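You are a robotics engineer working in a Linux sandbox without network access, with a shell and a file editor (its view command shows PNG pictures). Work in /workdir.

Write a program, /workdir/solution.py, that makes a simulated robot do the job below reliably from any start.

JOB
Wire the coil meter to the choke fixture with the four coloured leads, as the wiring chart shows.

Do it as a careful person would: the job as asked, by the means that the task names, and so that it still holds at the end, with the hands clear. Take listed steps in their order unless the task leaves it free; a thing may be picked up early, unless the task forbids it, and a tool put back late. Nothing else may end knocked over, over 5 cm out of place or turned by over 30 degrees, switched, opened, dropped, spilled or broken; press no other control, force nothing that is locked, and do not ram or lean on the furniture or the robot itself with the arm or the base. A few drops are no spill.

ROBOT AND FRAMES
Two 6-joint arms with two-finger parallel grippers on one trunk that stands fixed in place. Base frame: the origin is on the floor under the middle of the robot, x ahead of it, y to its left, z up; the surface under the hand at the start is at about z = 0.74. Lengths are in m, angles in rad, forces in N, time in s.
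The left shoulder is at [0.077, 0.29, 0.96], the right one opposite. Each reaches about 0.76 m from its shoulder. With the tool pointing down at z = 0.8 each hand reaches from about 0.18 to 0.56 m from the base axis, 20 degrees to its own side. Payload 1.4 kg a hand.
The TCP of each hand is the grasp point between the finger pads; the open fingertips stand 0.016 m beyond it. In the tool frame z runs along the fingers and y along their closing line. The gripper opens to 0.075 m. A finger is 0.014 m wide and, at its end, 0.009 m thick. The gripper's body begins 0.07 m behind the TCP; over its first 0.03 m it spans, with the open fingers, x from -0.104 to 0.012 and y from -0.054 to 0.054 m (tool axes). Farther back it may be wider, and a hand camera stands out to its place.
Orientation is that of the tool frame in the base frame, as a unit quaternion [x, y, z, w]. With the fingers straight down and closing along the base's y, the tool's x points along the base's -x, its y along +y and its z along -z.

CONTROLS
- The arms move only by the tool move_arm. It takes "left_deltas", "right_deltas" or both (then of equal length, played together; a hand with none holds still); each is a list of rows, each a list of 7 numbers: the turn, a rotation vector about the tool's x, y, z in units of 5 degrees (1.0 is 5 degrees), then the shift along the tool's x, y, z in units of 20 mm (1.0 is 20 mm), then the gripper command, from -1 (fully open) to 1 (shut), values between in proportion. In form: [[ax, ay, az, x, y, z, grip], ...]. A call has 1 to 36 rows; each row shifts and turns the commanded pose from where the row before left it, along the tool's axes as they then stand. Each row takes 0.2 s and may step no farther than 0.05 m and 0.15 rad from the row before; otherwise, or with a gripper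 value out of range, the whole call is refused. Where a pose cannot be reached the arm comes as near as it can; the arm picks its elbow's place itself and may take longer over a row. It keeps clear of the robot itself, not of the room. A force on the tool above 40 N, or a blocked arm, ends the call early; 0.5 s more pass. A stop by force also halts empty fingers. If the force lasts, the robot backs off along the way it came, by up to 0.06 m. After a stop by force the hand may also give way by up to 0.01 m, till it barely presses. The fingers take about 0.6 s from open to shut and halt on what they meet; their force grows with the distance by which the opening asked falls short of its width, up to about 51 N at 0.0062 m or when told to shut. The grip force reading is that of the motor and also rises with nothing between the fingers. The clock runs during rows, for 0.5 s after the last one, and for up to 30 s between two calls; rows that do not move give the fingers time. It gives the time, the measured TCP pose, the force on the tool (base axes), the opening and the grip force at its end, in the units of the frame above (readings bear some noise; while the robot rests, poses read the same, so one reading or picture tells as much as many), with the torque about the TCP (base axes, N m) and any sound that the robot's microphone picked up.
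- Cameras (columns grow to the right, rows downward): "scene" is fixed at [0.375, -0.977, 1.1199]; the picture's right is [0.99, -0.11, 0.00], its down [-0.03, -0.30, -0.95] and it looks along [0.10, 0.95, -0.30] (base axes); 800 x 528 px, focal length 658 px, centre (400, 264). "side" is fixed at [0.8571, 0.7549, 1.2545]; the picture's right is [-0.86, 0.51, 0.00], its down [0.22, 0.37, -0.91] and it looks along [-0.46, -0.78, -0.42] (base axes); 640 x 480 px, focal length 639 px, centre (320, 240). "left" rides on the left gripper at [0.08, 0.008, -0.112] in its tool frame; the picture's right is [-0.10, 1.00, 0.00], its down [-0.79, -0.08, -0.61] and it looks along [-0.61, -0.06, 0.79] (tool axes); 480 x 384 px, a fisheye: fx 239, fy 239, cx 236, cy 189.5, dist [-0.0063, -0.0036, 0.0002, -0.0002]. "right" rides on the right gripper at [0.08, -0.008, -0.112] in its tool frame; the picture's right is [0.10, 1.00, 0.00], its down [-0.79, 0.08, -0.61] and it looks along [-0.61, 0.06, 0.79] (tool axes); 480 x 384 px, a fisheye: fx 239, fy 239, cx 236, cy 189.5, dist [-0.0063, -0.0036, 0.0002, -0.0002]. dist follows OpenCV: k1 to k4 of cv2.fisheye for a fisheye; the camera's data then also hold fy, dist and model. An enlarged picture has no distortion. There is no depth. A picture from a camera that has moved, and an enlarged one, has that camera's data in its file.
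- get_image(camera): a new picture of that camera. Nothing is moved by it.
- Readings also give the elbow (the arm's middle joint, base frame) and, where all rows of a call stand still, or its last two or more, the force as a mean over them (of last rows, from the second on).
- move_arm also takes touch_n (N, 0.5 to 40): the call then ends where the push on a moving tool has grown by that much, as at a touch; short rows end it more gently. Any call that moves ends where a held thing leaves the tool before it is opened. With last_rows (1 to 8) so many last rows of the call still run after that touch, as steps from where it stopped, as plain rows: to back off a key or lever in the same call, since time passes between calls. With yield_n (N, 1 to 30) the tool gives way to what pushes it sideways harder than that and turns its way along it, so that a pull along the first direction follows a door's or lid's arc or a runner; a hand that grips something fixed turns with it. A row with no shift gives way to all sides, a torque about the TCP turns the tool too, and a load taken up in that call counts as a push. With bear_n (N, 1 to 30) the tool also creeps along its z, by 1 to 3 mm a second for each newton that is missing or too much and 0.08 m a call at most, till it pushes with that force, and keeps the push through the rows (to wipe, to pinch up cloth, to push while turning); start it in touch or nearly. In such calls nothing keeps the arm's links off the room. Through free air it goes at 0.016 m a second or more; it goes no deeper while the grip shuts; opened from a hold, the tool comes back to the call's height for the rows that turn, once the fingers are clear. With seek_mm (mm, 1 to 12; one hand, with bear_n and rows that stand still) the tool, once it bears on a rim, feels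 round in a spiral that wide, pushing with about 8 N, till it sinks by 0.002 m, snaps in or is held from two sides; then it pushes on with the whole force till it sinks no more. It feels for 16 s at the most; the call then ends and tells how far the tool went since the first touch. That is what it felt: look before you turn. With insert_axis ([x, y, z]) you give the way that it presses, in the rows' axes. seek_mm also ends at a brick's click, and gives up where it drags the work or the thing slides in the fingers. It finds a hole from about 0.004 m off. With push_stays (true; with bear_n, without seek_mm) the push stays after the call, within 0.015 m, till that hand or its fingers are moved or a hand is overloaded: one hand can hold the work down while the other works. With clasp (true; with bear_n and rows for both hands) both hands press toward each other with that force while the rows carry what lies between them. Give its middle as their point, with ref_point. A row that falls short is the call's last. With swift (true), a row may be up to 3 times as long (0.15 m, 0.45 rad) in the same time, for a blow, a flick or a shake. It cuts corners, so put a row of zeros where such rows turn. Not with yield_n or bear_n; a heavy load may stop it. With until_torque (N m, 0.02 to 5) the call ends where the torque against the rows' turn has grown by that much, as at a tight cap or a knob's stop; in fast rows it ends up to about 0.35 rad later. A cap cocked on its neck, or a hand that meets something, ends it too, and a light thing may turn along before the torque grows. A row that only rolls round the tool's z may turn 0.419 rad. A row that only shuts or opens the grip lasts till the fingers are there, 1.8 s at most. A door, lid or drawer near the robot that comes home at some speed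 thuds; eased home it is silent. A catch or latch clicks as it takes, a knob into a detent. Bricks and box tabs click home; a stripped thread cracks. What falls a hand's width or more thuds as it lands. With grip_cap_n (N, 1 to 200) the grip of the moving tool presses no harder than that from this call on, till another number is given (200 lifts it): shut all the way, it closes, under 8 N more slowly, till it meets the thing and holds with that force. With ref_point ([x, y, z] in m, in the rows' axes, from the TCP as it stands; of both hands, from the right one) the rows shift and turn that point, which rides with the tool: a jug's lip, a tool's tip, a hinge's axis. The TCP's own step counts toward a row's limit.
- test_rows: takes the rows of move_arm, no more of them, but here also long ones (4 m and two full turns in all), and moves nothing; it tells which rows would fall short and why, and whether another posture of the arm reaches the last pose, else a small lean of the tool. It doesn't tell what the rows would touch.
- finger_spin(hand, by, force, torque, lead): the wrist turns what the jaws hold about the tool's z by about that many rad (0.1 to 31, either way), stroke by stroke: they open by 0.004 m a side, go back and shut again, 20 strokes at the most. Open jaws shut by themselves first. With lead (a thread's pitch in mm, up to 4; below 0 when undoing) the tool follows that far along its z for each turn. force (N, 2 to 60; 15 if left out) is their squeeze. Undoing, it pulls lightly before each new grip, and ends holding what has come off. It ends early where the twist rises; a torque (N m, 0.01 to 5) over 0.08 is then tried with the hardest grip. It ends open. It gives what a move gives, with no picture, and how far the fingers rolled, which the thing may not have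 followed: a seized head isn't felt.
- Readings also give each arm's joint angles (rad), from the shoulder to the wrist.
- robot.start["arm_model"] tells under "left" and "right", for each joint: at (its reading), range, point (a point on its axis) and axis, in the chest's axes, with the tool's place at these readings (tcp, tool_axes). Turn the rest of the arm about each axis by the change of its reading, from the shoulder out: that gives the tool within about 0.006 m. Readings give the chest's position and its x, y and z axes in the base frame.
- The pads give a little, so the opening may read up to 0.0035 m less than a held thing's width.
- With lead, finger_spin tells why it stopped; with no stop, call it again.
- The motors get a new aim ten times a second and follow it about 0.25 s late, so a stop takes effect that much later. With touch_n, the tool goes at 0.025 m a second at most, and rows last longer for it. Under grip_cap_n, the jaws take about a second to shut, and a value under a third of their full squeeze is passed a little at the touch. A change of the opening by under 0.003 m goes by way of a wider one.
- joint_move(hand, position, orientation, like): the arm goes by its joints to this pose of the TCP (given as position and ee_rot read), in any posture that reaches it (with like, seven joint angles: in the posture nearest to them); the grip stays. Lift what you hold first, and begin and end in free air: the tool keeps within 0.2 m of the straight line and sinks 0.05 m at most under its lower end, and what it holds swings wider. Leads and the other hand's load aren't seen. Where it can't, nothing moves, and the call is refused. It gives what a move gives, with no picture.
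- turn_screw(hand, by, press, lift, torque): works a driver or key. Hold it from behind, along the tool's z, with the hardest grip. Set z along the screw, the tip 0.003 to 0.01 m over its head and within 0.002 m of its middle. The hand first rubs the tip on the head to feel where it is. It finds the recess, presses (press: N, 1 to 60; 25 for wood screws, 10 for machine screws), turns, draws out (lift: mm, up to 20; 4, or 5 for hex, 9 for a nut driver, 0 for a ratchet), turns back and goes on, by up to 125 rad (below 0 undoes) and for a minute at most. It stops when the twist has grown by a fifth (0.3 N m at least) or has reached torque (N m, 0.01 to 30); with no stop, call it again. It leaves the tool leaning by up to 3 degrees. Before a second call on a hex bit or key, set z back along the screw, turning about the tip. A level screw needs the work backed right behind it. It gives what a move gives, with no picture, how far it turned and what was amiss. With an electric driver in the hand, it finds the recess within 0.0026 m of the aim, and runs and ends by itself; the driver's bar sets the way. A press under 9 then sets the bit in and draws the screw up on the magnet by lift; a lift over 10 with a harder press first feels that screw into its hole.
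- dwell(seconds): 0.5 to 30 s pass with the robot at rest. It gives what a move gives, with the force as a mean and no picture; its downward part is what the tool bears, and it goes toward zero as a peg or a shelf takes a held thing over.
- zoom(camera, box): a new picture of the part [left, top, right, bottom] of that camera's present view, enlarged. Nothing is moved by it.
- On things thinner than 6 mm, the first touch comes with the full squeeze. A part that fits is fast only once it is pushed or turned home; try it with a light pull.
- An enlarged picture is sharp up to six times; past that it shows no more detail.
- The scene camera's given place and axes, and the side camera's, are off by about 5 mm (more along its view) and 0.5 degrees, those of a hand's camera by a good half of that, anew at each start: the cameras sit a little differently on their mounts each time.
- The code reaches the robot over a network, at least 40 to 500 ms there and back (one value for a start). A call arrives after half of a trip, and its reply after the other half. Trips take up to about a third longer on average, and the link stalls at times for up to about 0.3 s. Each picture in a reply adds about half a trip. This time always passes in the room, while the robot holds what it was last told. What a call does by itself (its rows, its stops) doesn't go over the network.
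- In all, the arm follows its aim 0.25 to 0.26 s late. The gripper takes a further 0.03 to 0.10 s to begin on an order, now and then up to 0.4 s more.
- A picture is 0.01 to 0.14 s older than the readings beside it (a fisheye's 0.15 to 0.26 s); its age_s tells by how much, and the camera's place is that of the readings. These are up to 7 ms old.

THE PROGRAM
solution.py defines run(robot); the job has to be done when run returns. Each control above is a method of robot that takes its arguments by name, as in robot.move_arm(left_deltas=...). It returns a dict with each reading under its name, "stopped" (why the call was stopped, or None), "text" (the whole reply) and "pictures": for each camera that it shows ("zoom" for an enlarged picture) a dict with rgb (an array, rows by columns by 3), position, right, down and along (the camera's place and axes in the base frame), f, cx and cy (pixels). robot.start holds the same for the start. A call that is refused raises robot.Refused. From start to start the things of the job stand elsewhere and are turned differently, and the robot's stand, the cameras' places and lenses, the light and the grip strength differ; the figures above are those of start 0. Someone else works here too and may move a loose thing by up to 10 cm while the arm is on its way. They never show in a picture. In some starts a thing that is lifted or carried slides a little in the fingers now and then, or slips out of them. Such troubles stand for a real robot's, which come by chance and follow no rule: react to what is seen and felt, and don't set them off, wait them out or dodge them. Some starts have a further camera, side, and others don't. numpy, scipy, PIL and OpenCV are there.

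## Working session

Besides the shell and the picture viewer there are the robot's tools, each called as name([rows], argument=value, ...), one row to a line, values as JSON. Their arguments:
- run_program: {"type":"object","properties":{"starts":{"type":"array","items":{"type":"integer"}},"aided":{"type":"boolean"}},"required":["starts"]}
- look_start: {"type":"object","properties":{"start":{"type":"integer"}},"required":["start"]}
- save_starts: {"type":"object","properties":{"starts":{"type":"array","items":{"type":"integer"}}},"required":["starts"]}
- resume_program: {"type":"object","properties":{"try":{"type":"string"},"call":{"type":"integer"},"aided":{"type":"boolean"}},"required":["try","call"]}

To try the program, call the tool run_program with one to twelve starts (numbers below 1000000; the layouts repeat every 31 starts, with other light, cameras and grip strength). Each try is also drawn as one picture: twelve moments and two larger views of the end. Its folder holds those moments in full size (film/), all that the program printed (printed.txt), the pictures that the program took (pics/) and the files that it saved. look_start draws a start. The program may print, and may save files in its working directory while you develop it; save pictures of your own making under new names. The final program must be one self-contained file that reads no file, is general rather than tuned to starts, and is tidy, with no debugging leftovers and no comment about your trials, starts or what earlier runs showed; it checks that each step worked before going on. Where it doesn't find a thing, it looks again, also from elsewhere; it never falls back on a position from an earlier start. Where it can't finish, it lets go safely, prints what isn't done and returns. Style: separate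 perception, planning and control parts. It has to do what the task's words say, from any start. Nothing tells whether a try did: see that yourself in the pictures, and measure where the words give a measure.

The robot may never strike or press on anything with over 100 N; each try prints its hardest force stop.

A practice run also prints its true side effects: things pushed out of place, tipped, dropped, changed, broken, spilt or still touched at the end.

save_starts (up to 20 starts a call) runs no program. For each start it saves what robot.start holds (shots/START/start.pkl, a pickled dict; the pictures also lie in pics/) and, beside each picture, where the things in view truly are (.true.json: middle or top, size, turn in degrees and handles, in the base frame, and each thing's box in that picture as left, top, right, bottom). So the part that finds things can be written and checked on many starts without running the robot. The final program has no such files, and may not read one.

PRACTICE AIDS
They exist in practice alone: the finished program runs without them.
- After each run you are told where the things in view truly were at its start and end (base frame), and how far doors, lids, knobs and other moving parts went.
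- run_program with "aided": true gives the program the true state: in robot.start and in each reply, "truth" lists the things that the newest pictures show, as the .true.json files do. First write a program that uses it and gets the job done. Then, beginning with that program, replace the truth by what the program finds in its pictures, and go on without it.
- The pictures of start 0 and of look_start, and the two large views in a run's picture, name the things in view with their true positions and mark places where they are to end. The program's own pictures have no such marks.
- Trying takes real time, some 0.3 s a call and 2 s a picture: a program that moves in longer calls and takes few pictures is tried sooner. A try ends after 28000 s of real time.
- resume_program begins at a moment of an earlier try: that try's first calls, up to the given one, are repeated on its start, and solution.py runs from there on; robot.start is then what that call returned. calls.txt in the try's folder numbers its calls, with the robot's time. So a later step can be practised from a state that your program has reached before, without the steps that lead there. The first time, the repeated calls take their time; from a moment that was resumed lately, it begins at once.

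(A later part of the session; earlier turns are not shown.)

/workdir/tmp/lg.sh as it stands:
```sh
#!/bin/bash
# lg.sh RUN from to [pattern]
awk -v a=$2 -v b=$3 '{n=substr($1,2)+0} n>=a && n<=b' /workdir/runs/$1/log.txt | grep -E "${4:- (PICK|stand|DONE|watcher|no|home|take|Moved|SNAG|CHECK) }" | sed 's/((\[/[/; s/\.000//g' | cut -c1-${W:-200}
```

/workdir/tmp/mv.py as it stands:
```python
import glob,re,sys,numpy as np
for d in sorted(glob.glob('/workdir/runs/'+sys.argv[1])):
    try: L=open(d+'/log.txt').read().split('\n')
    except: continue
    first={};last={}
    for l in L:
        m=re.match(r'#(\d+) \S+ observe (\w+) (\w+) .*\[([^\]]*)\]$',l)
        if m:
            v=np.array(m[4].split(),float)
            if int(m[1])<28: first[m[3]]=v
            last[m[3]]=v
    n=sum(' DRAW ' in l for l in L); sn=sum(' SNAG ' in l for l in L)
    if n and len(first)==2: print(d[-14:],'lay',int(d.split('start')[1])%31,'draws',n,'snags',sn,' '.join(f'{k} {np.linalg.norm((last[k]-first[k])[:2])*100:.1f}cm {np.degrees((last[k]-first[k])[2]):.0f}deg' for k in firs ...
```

```bash
cd /workdir; python tmp/mv.py '033*'; for s in 86 66 82; do echo == $s; W=170 tmp/lg.sh 033_start$s 0 2000 " (PICK|DONE|SNAG|NOPICK|REGRIP|DRAW|DRAG|SPREAD|UNPLUG|caught|HOLD|PUT|PUSH) " | cut -c1-160 | head -70; done
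```

```text
ns/033_start63 lay 1 draws 1 snags 0 meter 2.1cm 8deg fixture 0.1cm -0deg
ns/033_start66 lay 4 draws 1 snags 0 meter 0.9cm -1deg fixture 7.7cm -29deg
ns/033_start67 lay 5 draws 1 snags 0 meter 0.5cm 0deg fixture 0.1cm 1deg
ns/033_start69 lay 7 draws 1 snags 0 meter 0.4cm -0deg fixture 0.4cm -0deg
ns/033_start82 lay 20 draws 3 snags 1 meter 1.6cm -6deg fixture 4.3cm -21deg
ns/033_start86 lay 24 draws 25 snags 0 meter 0.9cm 0deg fixture 2.2cm 1deg
ns/033_start91 lay 29 draws 1 snags 0 meter 0.1cm 0deg fixture 0.2cm 0deg
== 86
#24 46s caught {'blue': array([0.476, 0.228, 0.74 ]), 'red': array([ 0.456, -0.076,  0.74 ]), 'green': array([ 0.46 , -0.084,  0.74 ])} [-0.217 -0.624 0.407]
#31 62s DRAW yellow None
#31 62s PICK yellow left [0.534 -0.045 0.817] -160.1 34   ([0.382 0.552 0.746] 180.0) [0.491 0.532 0.746] -129.0 90) ([0.464 0.497 0.746] -129.0 90))
#42 92s PICK yellow left [0.458 0.498 0.746] 140.1 -32   None [0.491 0.532 0.746] -129.0 90) ([0.464 0.497 0.746] -129.0 90))
#78 155s DONE yellow meter -0.626 [0.498 0.535 0.747] -145.0 90) ([0.503 0.251 0.800] -96.0 1))
#82 163s PICK yellow left [0.495 0.533 0.747] 124.6 -32   None [0.498 0.535 0.747] -145.0 90) ([0.503 0.251 0.800] -96.0 1))
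#127 239s DONE yellow fixture 0.046 [0.524 0.055 0.787] -165.0 2) ([0.503 0.251 0.800] -96.0 0))
#131 247s DRAW red [0.456 -0.076 0.740]
#131 247s PICK red right [0.323 -0.084 0.744] -172.5 24   ([0.382 -0.348 0.746] 180.0) [0.326 -0.047 0.746] -84.0 90) ([0.331 -0.090 0.747] -83.0 90))
#143 270s HOLD left [0.495 0.081 0.790] [0.494 0.082 0.787] [-1.1 0.0 6.9] 0.088
#180 336s PICK red right [0.404 -0.339 0.745] 158.2 -32   None [0.519 -0.373 0.747] -29.0 90) ([0.408 -0.334 0.746] 67.0 90))
#234 429s DONE red fixture -0.717 [0.533 -0.306 0.747] 158.0 90) ([0.518 0.018 0.787] 170.0 1))
#238 437s PICK red right [0.527 -0.311 0.745] -112.2 0   ([0.367 -0.078 0.746] 180.0) [0.533 -0.306 0.747] 158.0 90) ([0.518 0.018 0.787] 170.0 1))
#262 474s PICK red left [0.371 -0.073 0.746] 168.7 0   None [0.369 -0.073 0.749] 76.0 76) ([0.518 0.018 0.787] 170.0 1))
#313 566s DONE red meter 0.326 [0.504 0.287 0.800] 99.0 3) ([0.518 0.018 0.787] 170.0 1))
#317 574s DRAW blue [0.476 0.228 0.740]
#317 574s PICK blue left [0.336 0.306 0.746] 162.1 24   ([0.382 0.552 0.746] 180.0) [0.349 0.354 0.747] -104.0 90) ([0.340 0.310 0.747] -108.0 90))
#330 599s HOLD right [0.472 0.123 0.804] [0.472 0.124 0.799] [0.9 1.1 9.5] 0.092
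#369 670s PICK blue left [0.391 0.549 0.746] 154.7 -32   None [0.498 0.483 0.747] 79.0 90) ([0.394 0.548 0.746] 65.0 90))
#426 766s DONE blue meter -0.123 [0.490 0.461 0.747] -141.0 90) ([0.503 0.179 0.800] 80.0 1))
#430 774s PICK blue left [0.488 0.462 0.746] 129.1 -12   None [0.491 0.461 0.747] -141.0 90) ([0.503 0.179 0.800] 80.0 1))
#488 874s DONE blue fixture 0.160 [0.506 -0.053 0.787] -117.0 4) ([0.503 0.179 0.800] 79.0 0))
#493 882s DRAW green [0.460 -0.084 0.740]
#493 882s PICK green right [0.309 -0.194 0.742] -148.1 24   ([0.382 -0.378 0.746] 180.0) [0.310 -0.198 0.747] -58.0 90) ([0.299 -0.263 0.747] -26.0 90))
#505 906s HOLD left [0.498 0.068 0.790] [0.496 0.069 0.787] [-0.1 -0.3 6.5] 0.186
#556 994s DRAW green None
#556 994s SPREAD green
#558 1001s DRAG green [0.564 0.250 0.810] ()
#560 1004s DRAG green [0.570 0.281 0.806] [0.635 0.183 0.746] 0.105) ([0.562 0.215 0.747] 0.120) ([0.547 0.224 0.747] 0.135))
#560 1004s NOPICK green fixture [0.040 -0.237 0.052] -77.0 89) ([0.355 -0.412 0.007] -55.0 90))
#574 1027s DRAW green None
#590 1052s DRAW green None
#592 1057s DRAG green [0.571 0.204 0.823] ()
#594 1059s DRAG green [0.571 0.211 0.813] [0.662 0.137 0.747] 0.135) ([0.677 0.125 0.747] 0.150))
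#594 1059s SPREAD green
#594 1059s NOPICK green fixture [0.040 -0.237 0.052] -77.0 89) ([0.355 -0.412 0.007] -55.0 90))
#625 1106s DRAW green None
#634 1118s DRAW green None
#636 1124s DRAG green [0.567 0.254 0.829] ()
#638 1126s DRAG green [0.566 0.211 0.812] ()
#638 1126s SPREAD green
#638 1126s NOPICK green fixture [0.040 -0.237 0.052] -77.0 89) ([0.355 -0.412 0.007] -55.0 90))
#638 1126s PUT fixture 0.403 [0.010 -0.017 0] 1.142
#638 1126s PUT meter 0.134 [0.006 -0.002 0] 0.331
#655 1157s DRAW green None
#657 1161s DRAG green [0.562 0.207 0.817] ()
#659 1163s DRAG green [0.567 0.236 0.806] ()
#659 1163s SPREAD green
#659 1163s NOPICK green fixture [0.040 -0.237 0.052] -77.0 89) ([0.355 -0.412 0.007] -55.0 90))
#690 1214s DRAW green None
#701 1233s DRAW green None
#703 1238s DRAG green [0.571 0.190 0.803] ()
#705 1241s DRAG green [0.565 0.220 0.814] ()
#705 1241s SPREAD green
#705 1241s NOPICK green fixture [0.040 -0.237 0.052] -77.0 89) ([0.355 -0.412 0.007] -55.0 90))
#720 1261s DRAW green None
#724 1269s DRAW green None
#726 1275s DRAG green [0.569 0.252 0.825] ()
#728 1278s DRAG green [0.561 0.209 0.818] ()
#728 1278s SPREAD green
#728 1278s NOPICK green fixture [0.040 -0.237 0.052] -77.0 89) ([0.355 -0.412 0.007] -55.0 90))
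#728 1278s PUT fixture 0.452 [0.008 -0.021 0] 1.461
#728 1278s PUT meter 0.134 [0.006 -0.003 0] 0.256
#748 1318s DRAW green None
#750 1324s DRAG green [0.574 0.192 0.797] ()
#752 1326s DRAG green [0.569 0.252 0.825] ()
#752 1326s SPREAD green
#752 1326s NOPICK green fixture [0.040 -0.237 0.052] -77.0 89) ([0.355 -0.412 0.007] -55.0 90))
#760 1334s DRAW green None
#768 1345s DRAW green None
== 66
#24 50s caught {'red': array([ 0.468, -0.272,  0.74 ])} [-0.219 -0.640 0.406]
#27 54s PICK green right [0.405 -0.491 0.745] -160.8 -32   None [0.413 -0.477 0.746] -70.0 90) ([0.427 -0.518 0.746] -70.0 90))
#73 140s DONE green fixture -0.692 [0.450 -0.224 0.787] -108.0 0) ([0.442 -0.523 0.747] 151.0 90))
#77 149s PICK green right [0.438 -0.532 0.745] -118.8 -32   None [0.450 -0.224 0.787] -108.0 0) ([0.442 -0.523 0.747] 151.0 90))
#120 234s DONE green meter -0.859 [0.450 -0.223 0.787] -108.0 0) ([0.503 -0.007 0.800] 48.0 0))
#124 242s DRAW red [0.468 -0.272 0.740]
#124 242s PICK red right [0.328 -0.334 0.745] -157.1 24   ([0.382 -0.517 0.746] 180.0) [0.328 -0.325 0.746] -67.0 90) ([0.346 -0.366 0.747] -67.0 90))
#137 270s HOLD left [0.490 -0.075 0.790] [0.489 -0.074 0.788] [1.2 -1.3 7.5] 0.163
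#174 345s PICK red right [0.441 -0.493 0.746] 170.5 -12   None [0.410 -0.503 0.746] -113.0 90) ([0.450 -0.477 0.747] -100.0 90))
#223 436s DONE red fixture -0.483 [0.586 -0.233 0.747] 99.0 90) ([0.441 -0.144 0.786] -124.0 1))
#227 446s PICK red right [0.560 -0.261 0.750] 9.0 12 rev  ([0.472 -0.367 0.746] -120.0) [0.586 -0.233 0.747] 99.0 90) ([0.441 -0.144 0.786] -124.0 1))
#247 484s PICK red right [0.472 -0.349 0.746] -69.3 12  regrip ([0.472 -0.307 0.746] -135.0) [0.483 -0.343 0.746] -160.0 90) ([0.440 -0.144 0.786] -124.0 1))
#265 521s REGRIP 11.3 [-0.001 0.004 0.004]
#319 625s PICK red right [0.507 -0.304 0.743] 169.0 0   None [0.509 -0.293 0.758] -132.0 119) ([0.440 -0.144 0.786] -124.0 0))
#361 709s PICK red right [0.466 -0.323 0.746] 103.0 -32   None [0.474 -0.308 0.747] 61.0 86) ([0.440 -0.144 0.786] -124.0 0))
#401 791s DONE red meter -0.480 [0.503 0.137 0.800] 172.0 0) ([0.440 -0.144 0.786] -124.0 0))
#405 800s PICK yellow left [0.333 0.331 0.745] 165.3 -32   None [0.346 0.381 0.746] -104.0 90) ([0.336 0.338 0.746] -104.0 90))
#439 869s DONE yellow meter -0.084 [0.379 0.360 0.747] -124.0 90) ([0.504 0.101 0.800] -108.0 2))
#443 877s PICK yellow left [0.378 0.357 0.746] 145.3 -32   None [0.379 0.361 0.747] -124.0 90) ([0.503 0.101 0.800] -108.0 1))
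#487 962s DONE yellow fixture -0.110 [0.470 -0.123 0.786] 155.0 3) ([0.503 0.101 0.800] -109.0 1))
#491 970s PICK blue left [0.376 0.180 0.745] -174.7 -32   None [0.379 0.182 0.747] -84.0 90) ([0.384 0.138 0.747] -84.0 90))
#549 1088s DONE blue meter 1.299 [0.505 0.029 0.801] -85.0 5) ([0.384 0.134 0.747] -75.0 90))
#553 1095s PICK blue left [0.384 0.129 0.745] -166.4 12  regrip ([0.337 0.113 0.746] -165.0) [0.504 0.029 0.801] -85.0 2) ([0.384 0.134 0.747] -75.0 90))
#570 1125s REGRIP 11.3 [0.002 0.001 0.002]
#625 1233s DONE blue fixture 0.344 [0.503 0.029 0.801] -84.0 0) ([0.383 -0.188 0.786] -92.0 4))
#625 1233s PUT fixture 1.972 [-0.084 -0.020 0] 28.7
#625 1233s PUSH right [0.064 -0.098 -0.034] [0.810 0.586 0] 0.030
== 82
#24 46s caught {'blue': array([0.424, 0.164, 0.74 ]), 'red': array([ 0.392, -0.26 ,  0.74 ])} [-0.225 -0.629 0.398]
#28 53s PICK yellow left [0.395 0.360 0.746] -173.8 -12   None [0.389 0.393 0.746] -84.0 90) ([0.393 0.349 0.746] -84.0 90))
#72 130s DONE yellow meter -0.090 [0.407 0.379 0.747] -139.0 90) ([0.454 0.101 0.801] -89.0 3))
#76 138s PICK yellow left [0.412 0.383 0.746] 131.0 -32   None [0.408 0.380 0.747] -139.0 90) ([0.454 0.101 0.801] -89.0 2))
#115 210s DONE yellow fixture -0.599 [0.387 -0.090 0.786] -170.0 2) ([0.453 0.101 0.801] -90.0 1))
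#119 218s PICK green right [0.334 -0.437 0.745] -176.6 -32   None [0.324 -0.437 0.746] -88.0 90) ([0.326 -0.481 0.746] -88.0 90))
#158 289s DONE green fixture -0.648 [0.376 -0.234 0.787] -92.0 0) ([0.338 -0.492 0.747] 141.0 90))
#162 298s PICK green right [0.347 -0.490 0.745] -128.3 -32   None [0.376 -0.234 0.787] -92.0 0) ([0.338 -0.492 0.747] 141.0 90))
#201 372s DONE green meter -0.126 [0.376 -0.234 0.787] -92.0 1) ([0.454 -0.007 0.800] 50.0 2))
#205 380s DRAW blue [0.424 0.164 0.740]
#205 380s PICK blue left [0.318 0.184 0.745] 167.1 24   ([0.335 0.428 0.746] 180.0) [0.326 0.228 0.746] -103.0 90) ([0.316 0.185 0.747] -103.0 90))
#217 404s HOLD right [0.433 -0.023 0.804] [0.440 -0.020 0.820] [-1.8 -2.1 10.3] 0.097
#228 425s SNAG 43.5 [0.391 0.193 1.297]
#276 504s DRAW blue [0.424 0.164 0.740]
#276 504s PICK blue left [0.322 0.199 0.744] 131.7 24   ([0.335 0.428 0.746] 180.0) [0.463 0.146 0.746] 79.0 90) ([0.321 0.198 0.747] -139.0 90))
#327 600s PICK blue left [0.469 0.315 0.748] -66.0 -32   None [0.474 0.296 0.747] 23.0 90) ([0.340 0.422 0.747] -82.0 90))
#379 697s DONE blue meter 0.606 [0.460 0.042 0.800] -46.0 4) ([0.465 0.390 0.747] 3.0 90))
#386 709s PICK blue left [0.467 0.406 0.749] 15.8 -12 rev  ([0.470 0.398 0.746] 135.0) [0.459 0.042 0.800] -45.0 2) ([0.465 0.390 0.747] 3.0 90))
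#392 720s PICK blue left [0.466 0.398 0.746] 93.0 -32   None [0.459 0.042 0.800] -45.0 2) ([0.465 0.390 0.747] 3.0 90))
#417 769s DRAG blue [0.415 -0.033 0.745] [0.471 -0.009 0.746] 0.060) ([0.484 -0.003 0.746] 0.075) ([0.499 0.004 0.747] 0.090) ([0.510 0.010 0.747] 0.105) ([0.52
#417 769s SPREAD blue
#417 769s NOPICK blue fixture [0.459 0.043 0.800] -43.0 3) ([0.406 -0.042 0.747] 170.0 87))
#417 769s UNPLUG blue meter [0.459 0.043 0.800] -43.0 3) ([0.406 -0.042 0.747] 170.0 87))
#466 866s PICK blue left [0.449 0.351 0.746] -98.9 -32   None [0.334 0.418 0.749] -66.0 78) ([0.451 0.333 0.747] -8.0 90))
#522 965s DONE blue meter -1.115 [0.366 0.395 0.749] -126.0 74) ([0.458 0.043 0.800] -83.0 1))
#526 973s PICK blue left [0.373 0.406 0.746] 152.3 -32   None [0.366 0.395 0.750] -126.0 74) ([0.458 0.043 0.800] -83.0 1))
#554 1012s PICK blue left [0.355 0.406 0.746] 149.4 -32   None [0.349 0.395 0.748] -125.0 84) ([0.458 0.043 0.800] -83.0 1))
#609 1106s DONE blue fixture -0.505 [0.379 -0.198 0.787] -81.0 1) ([0.458 0.042 0.800] -83.0 0))
#613 1115s DRAW red [0.392 -0.260 0.740]
#613 1115s PICK red right [0.290 -0.334 0.744] -141.2 24   ([0.335 -0.502 0.746] 180.0) [0.286 -0.339 0.747] -52.0 90) ([0.313 -0.374 0.747] -52.0 90))
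#625 1141s HOLD left [0.368 -0.073 0.790] [0.375 -0.080 0.809] [-0.2 1.0 13.7] 0.132
#663 1212s PICK red right [0.358 -0.508 0.746] 168.9 -12   None [0.347 -0.502 0.747] -102.0 90) ([0.453 -0.507 0.747] -64.0 90))
#715 1306s DONE red fixture -0.575 [0.353 -0.136 0.786] -151.0 0) ([0.463 -0.473 0.747] -15.0 90))
#719 1316s PICK red right [0.468 -0.476 0.745] -104.6 -32   None [0.353 -0.136 0.786] -151.0 0) ([0.463 -0.473 0.747] -15.0 90))
#763 1398s DONE red meter -0.079 [0.353 -0.136 0.786] -151.0 0) ([0.470 0.150 0.800] -133.0 2))
#763 1398s PUT meter 0.334 [0.009 0.009 0] 6.5
#763 1398s PUT fixture 1.485 [-0.053 -0.021 0] 28.7
#763 1398s PUSH right [0.093 -0.098 -0.034] [0.539 0.842 0] 0.030
#775 1424s PUT fixture 1.097 [-0.042 -0.007 0] 20.5
#775 1424s PUSH right [-0.038 -0.039 -0.034] [0.910 -0.414 0] 0.030
```

View /workdir/runs/033_start86/film.png

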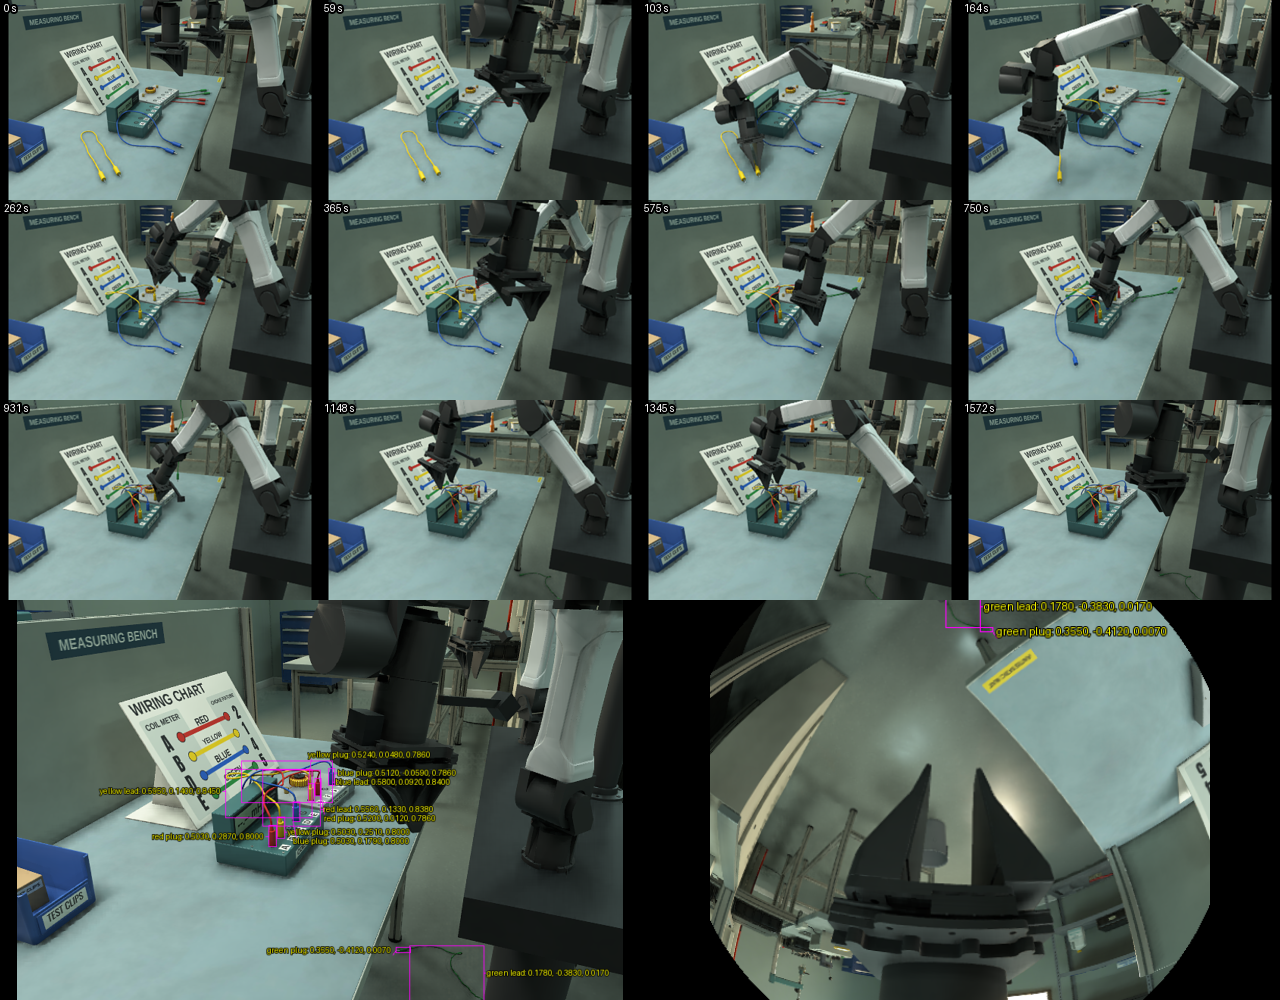

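```bash
cd /workdir/tmp; W=200 ./lg.sh 033_start86 493 546 " (PICK|take|TUG|noticed) " | cut -c1-170; W=200 ./lg.sh 033_start86 530 545 " (play) " | cut -c1-130; ls ../runs/033_start86/film; for s in 66:625 82:763 84:460 103:390; do echo $s; W=230 ./lg.sh 033_start${s%:*} ${s#*:} 1000 " (PUT|PUSH|play) " | cut -c1-150|head -32; done
```

```text
#493 882s PICK green right [0.309 -0.194 0.742] -148.1 24   ([0.382 -0.378 0.746] 180.0) [0.310 -0.198 0.747] -58.0 90) ([0.299 -0.263 0.747] -26.0 90))
#495 887s take False 2.6 1.324 39.0 0.915 [0.306 -0.196 0.743] 2.7 [0.310 -0.198 0.747] -58.0 90) ([0.299 -0.263 0.747] -26.0 90))
#497 889s take False 0.778 0.793 15.5 0.354 [0.306 -0.197 0.743] 2.1 [0.310 -0.198 0.747] -58.0 90) ([0.299 -0.263 0.747] -26.0 90))
#499 891s take True 2.1 0.441 0.123 0.333 [0.304 -0.198 0.744] 1.760 [0.310 -0.198 0.747] -58.0 90) ([0.300 -0.263 0.749] -27.0 97))
#506 907s TUG 4.9 [0.326 -0.183 0.792] [0.300 -0.300 -1.200] 11.5
#507 909s TUG 2.7 [0.360 -0.159 0.831] [-1.6 -1.1 -0.6] 11.5
#508 910s TUG 4.8 [0.407 -0.126 0.858] [0.300 -0.100 -0.600] 11.5
#509 912s TUG 3.8 [0.440 -0.102 0.894] [-1 0.300 0.300] 11.5
#510 914s TUG 7.9 [0.439 -0.103 0.946] [-1.1 -0.5 -1.6] 11.5
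#511 916s TUG 24.8 [0.434 -0.102 0.986] [0.0 -0.7 -7.4] 11.5
#512 918s TUG 24.1 [0.438 -0.104 1.046] [0.3 0.4 -3.1] 11.5
#513 920s TUG 6.2 [0.442 -0.101 1.118] [-0.300 -0.900 -1] 11.5
#514 922s TUG 7.2 [0.442 -0.100 1.176] [1 0.300 -0.500] 11.5
#515 924s TUG 7.2 [0.444 -0.099 1.229] [0.700 -0.600 -0.100] 11.5
#516 926s TUG 3.1 [0.442 -0.100 1.293] [0.7 0.1 2.3] 11.5
#517 927s TUG 7.7 [0.4 -0.1 1.3] [0.900 -0.300 -0.600] 11.5
#518 929s TUG 3.7 [0.4 -0.2 1.3] [1.1 0.1 4.0] 11.5
#519 931s TUG 6.3 [0.4 -0.2 1.3] [0.500 0.900 -0.200] 11.5
#520 932s TUG 4.8 [0.4 -0.3 1.3] [0.5 -0.8 1.4] 11.5
#521 934s TUG 4.3 [0.5 -0.3 1.3] [-0.800 0.100 -0.100] 11.5
#522 936s TUG 4.6 [0.468 -0.325 1.255] [-0.8 0.1 -2.1] 11.5
#523 938s TUG 2.9 [0.484 -0.328 1.203] [0.900 0.200 0.500] 11.5
#524 939s TUG 4.1 [0.500 -0.331 1.148] [-1.100 0.700 0.500] 11.5
#525 941s TUG 5.3 [0.516 -0.335 1.094] [-0.200 0.100 0.400] 11.5
#526 943s TUG 4.7 [0.535 -0.339 1.034] [-1.100 -0.700 -0.500] 11.5
#527 945s TUG 8.1 [0.543 -0.344 0.967] [1.3 -0.7 1.4] 11.5
#528 946s TUG 5.1 [0.521 -0.355 0.922] [1.6 1.3 0.0] 11.5
#529 948s TUG 4.1 [0.496 -0.365 0.870] [0.900 -0.600 -0.100] 11.5
#530 950s TUG 3.0 [0.475 -0.375 0.825] [0.500 -0.600 1] 11.5
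#531 951s TUG 3.7 [0.434 -0.380 0.782] [0.900 -0.600 -0.700] 11.5
#532 953s TUG 2.2 [0.375 -0.379 0.764] [0.200 0.400 -0.800] 11.5
#530 950s play right 4 [0.475 -0.375 0.825] strain 3.0 F (0.500 -0.600 1) w 0.011 
#531 951s play right 5 [0.434 -0.380 0.782] strain 3.7 F (0.900 -0.600 -0.700) w 0.011 
#532 953s play right 5 [0.375 -0.379 0.764] strain 2.2 F (0.200 0.400 -0.800) w 0.011 
#533 954s play right 4 [0.376 -0.378 0.757] strain 1.306 F (-0.100 -0.500 1.300) w 0.011 
#534 956s play right 2 [0.376 -0.378 0.754] strain 2.7 F (-1.800 -0.800 1.700) w 0.011 
#535 958s play left 7 [0.493 0.066 0.822] strain 5.0 F (0.300 0 -0.400) w 0 
#536 959s play right 2 [0.375 -0.378 0.754] strain 0.864 F (0.600 0.500 -0.500) w 0.026 
#537 961s play right 4 [0.373 -0.378 0.782] strain 2.8 F (0.600 0.300 0.100) w 0.026 
#538 966s play left 20 [0.225 0.498 0.992] strain 2.7 F (0.200 -1.300 -0.500) w 0.075 (heard: thud, thud)
#539 970s play right 16 [0.444 -0.042 0.917] strain 3.9 F (1.700 2.0 0.900) w 0.026 
#541 974s play right 14 [0.373 -0.378 0.840] strain 0.848 F (0 0.800 1.600) w 0.026 
#543 977s play right 7 [0.289 -0.259 0.843] strain 0.810 F (2.8 -0.800 1.700) w 0.026 
#545 979s play right 6 [0.286 -0.289 0.935] strain 1.312 F (-1 0.500 -0.500) w 0.026 
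00_0s.png
01_59s.png
02_103s.png
03_164s.png
04_262s.png
05_365s.png
06_575s.png
07_750s.png
08_931s.png
09_1148s.png
10_1345s.png
11_1572s.png
66:625
#625 1233s play left 5 [0.358 -0.166 0.819] strain 9.2 F (0.400 -1.300 -1) w 0.026 
#625 1233s PUT fixture 1.972 [-0.084 -0.020 0] 28.7
#625 1233s PUSH right [0.064 -0.098 -0.034] [0.810 0.586 0] 0.030
#626 1240s play left 27 [0.225 0.499 0.992] strain 2.3 F (0.100 1.100 1) w 0.026 
#627 1243s play right 11 [0.341 -0.295 0.822] strain 3.7 F (0.400 0 0.800) w 0 
#628 1245s play right 6 [0.338 -0.296 0.768] strain 1.915 F (0.200 -0.500 1.200) w 0 
#629 1247s play right 7 [0.346 -0.292 0.771] strain 21.7 F (-9.7 -5.2 9.1) w 0 
#630 1249s play right 5 [0.347 -0.291 0.771] strain 35.2 F (-12.4 -8.3 11.1) w 0 
#631 1251s play right 5 [0.347 -0.290 0.771] strain 48.6 F (-13.8 -10.1 15.1) w 0 
#632 1253s play right 6 [0.337 -0.297 0.767] strain 1.185 F (0.400 0 -0.200) w 0 
#633 1256s play right 9 [0.334 -0.182 0.913] strain 2.3 F (-0.600 -0.400 0) w 0.026 
#635 1261s play right 13 [0.226 -0.501 0.990] strain 2.6 F (0.300 0 0.200) w 0.026 
#636 1266s play left 16 [0.381 0.092 0.921] strain 2.9 F (0 1.600 0.900) w 0.026 
#638 1271s play left 16 [0.227 0.497 0.990] strain 2.0 F (-0.300 -0.100 -0.500) w 0.026 
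#639 1275s play right 13 [0.294 -0.189 0.926] strain 3.9 F (-0.400 0.500 0.600) w 0.026 
#641 1280s play right 13 [0.226 -0.502 0.987] strain 4.2 F (-0.300 0.600 -1.100) w 0.026 
82:763
#763 1398s play right 5 [0.433 0.140 0.823] strain 4.6 F (1.400 1.500 -0.100) w 0.026 
#763 1398s PUT meter 0.334 [0.009 0.009 0] 6.5
#763 1398s PUT fixture 1.485 [-0.053 -0.021 0] 28.7
#763 1398s PUSH right [0.093 -0.098 -0.034] [0.539 0.842 0] 0.030
#764 1402s play left 16 [0.226 0.498 0.989] strain 1.589 F (1.800 1.400 1.900) w 0.075 
#765 1407s play right 21 [0.353 -0.319 0.823] strain 2.6 F (-0.600 -0.100 0.800) w 0 
#766 1409s play right 6 [0.353 -0.319 0.772] strain 2.1 F (-0.500 -0.100 1.100) w 0 
#767 1411s play right 6 [0.358 -0.312 0.773] strain 18.8 F (-3.6 -3.7 2.2) w 0 
#768 1413s play right 4 [0.359 -0.311 0.773] strain 30.3 F (-5.7 -7.3 4.1) w 0 
#769 1414s play right 4 [0.359 -0.310 0.773] strain 42.0 F (-6.4 -9.9 5.0) w 0 
#770 1416s play right 4 [0.360 -0.309 0.773] strain 53.4 F (-9.0 -10.9 4.1) w 0 
#771 1418s play right 4 [0.368 -0.304 0.773] strain 57.0 F (-6.7 -11.7 2.6) w 0 
#772 1419s play right 4 [0.383 -0.295 0.775] strain 54.7 F (-4.3 -9.1 -1.400) w 0 
#773 1422s play right 7 [0.350 -0.318 0.770] strain 4.1 F (0.100 1.100 -0.400) w 0 
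#774 1424s play right 10 [0.272 -0.181 0.915] strain 2.1 F (-0.100 -0.100 -0.300) w 0.026 
#775 1424s PUT fixture 1.097 [-0.042 -0.007 0] 20.5
#775 1424s PUSH right [-0.038 -0.039 -0.034] [0.910 -0.414 0] 0.030
#776 1429s play right 12 [0.276 -0.171 0.821] strain 1.567 F (1 0.100 1) w 0 
#777 1431s play right 5 [0.277 -0.168 0.771] strain 2.2 F (0 0.300 0.100) w 0 
#778 1433s play right 6 [0.286 -0.171 0.773] strain 18.3 F (-7.0 1.800 3.0) w 0 
#779 1434s play right 4 [0.287 -0.172 0.773] strain 29.9 F (-9.2 3.2 3.4) w 0 
#780 1436s play right 4 [0.288 -0.172 0.773] strain 41.9 F (-12.2 5.5 6.4) w 0 
#781 1438s play right 4 [0.289 -0.172 0.773] strain 54.0 F (-18.1 3.7 12.4) w 0 
#782 1440s play right 6 [0.275 -0.169 0.770] strain 3.1 F (1.100 0 -1.400) w 0 
#783 1443s play right 13 [0.281 -0.174 0.915] strain 2.9 F (-0.200 0.200 -0.300) w 0.026 
#785 1448s play right 13 [0.229 -0.500 0.989] strain 2.2 F (1.300 -0.500 -0.100) w 0.026 
#786 1452s play left 15 [0.350 0.107 0.927] strain 6.7 F (0.900 0.300 -0.200) w 0.075 
#788 1458s play left 15 [0.226 0.495 0.986] strain 6.2 F (-0.400 -0.800 -1.700) w 0.075 
#789 1461s play right 14 [0.242 -0.182 0.925] strain 2.5 F (0.600 -0.400 -0.400) w 0.026 
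#791 1466s play right 14 [0.228 -0.502 0.987] strain 4.4 F (-0.200 1.100 -0.700) w 0.026 
84:460
#460 747s play left 6 [0.312 -0.063 0.769] strain 2.8 F (0 -0.600 0.400) w 0 (stops so far: 1)
#461 749s play left 6 [0.323 -0.061 0.770] strain 17.7 F (-5.9 0.700 2.4) w 0 (stops so far: 1)
#462 750s play left 4 [0.324 -0.061 0.770] strain 28.9 F (-6.9 0 1) w 0 (stops so far: 1)
#463 752s play left 4 [0.325 -0.061 0.771] strain 40.5 F (-10.2 0.600 2.7) w 0 (stops so far: 1)
#464 753s play left 4 [0.327 -0.061 0.771] strain 50.8 F (-11.8 1.200 0.900) w 0 (stops so far: 1)
#465 755s play left 4 [0.336 -0.066 0.772] strain 55.5 F (-11.5 -0.900 2.2) w 0 (stops so far: 1)
#466 756s play left 4 [0.347 -0.072 0.773] strain 59.0 F (-10.3 -1.200 -0.700) w 0 (stops so far: 1)
#467 758s play left 4 [0.356 -0.075 0.776] strain 63.3 F (-11.0 -2.0 -2.0) w 0 (stops so far: 1)
#468 760s play left 8 [0.312 -0.063 0.767] strain 2.4 F (0.600 -0.400 0.400) w 0 (stops so far: 1)
#469 763s play left 12 [0.308 0.038 0.909] strain 4.4 F (0.400 -1.400 -0.400) w 0.026 (stops so far: 1)
#470 763s PUT fixture 0.566 [0.013 -0.014 0] 12.5
#470 763s PUT meter 1.057 [-0.031 -0.003 0] 25.5
#470 763s PUSH left [-0.037 0.039 -0.048] [1 0.006 0] 0.030
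#471 767s play left 11 [0.338 0.252 0.823] strain 9.6 F (0.300 -0.200 0.800) w 0 (stops so far: 1)
#472 769s play left 6 [0.341 0.257 0.771] strain 4.4 F (-0.400 0.100 0) w 0 (stops so far: 1)
#473 771s play left 8 [0.355 0.258 0.776] strain 26.2 F (-16.8 -1 14.3) w 0 (stops so far: 1)
#474 773s play left 5 [0.344 0.258 0.770] strain 3.4 F (0.300 -0.500 -1.600) w 0 (stops so far: 1)
#475 775s play left 8 [0.352 0.225 0.916] strain 15.2 F (-0.800 1.100 -0.700) w 0.026 (stops so far: 1)
#476 776s play left 3 [0.343 0.224 0.926] strain 2.4 F (0.200 0.600 -0.400) w 0.026 (stops so far: 1)
#478 779s play left 6 [0.290 0.229 0.925] strain 4.3 F (1.300 -0.500 0.400) w 0.026 (stops so far: 1)
#480 782s play left 8 [0.294 0.046 0.926] strain 7.4 F (1 1.600 -0.300) w 0.026 (stops so far: 1)
#482 787s play left 16 [0.230 0.491 0.985] strain 9.6 F (-0.900 -0.600 -0.100) w 0.026 (stops so far: 1)
103:390
#391 635s play left 5 [0.447 -0.082 0.812] strain 10.0 F (3.5 -4.2 -0.900) w 0.026 
#392 638s play right 15 [0.227 -0.498 0.991] strain 1.325 F (-0.200 0.500 -0.600) w 0.026 
#393 642s play left 12 [0.299 0.102 0.922] strain 5.0 F (1.500 -2.1 1.200) w 0.026 
#395 646s play left 15 [0.227 0.499 0.990] strain 0.496 F (-0.400 -0.300 0.100) w 0.026 
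#396 650s play right 14 [0.345 -0.180 0.908] strain 0.648 F (0.500 0.600 0.700) w 0.026 
#398 654s play right 14 [0.227 -0.498 0.990] strain 1.502 F (0.500 0.300 -0.500) w 0.026 
```

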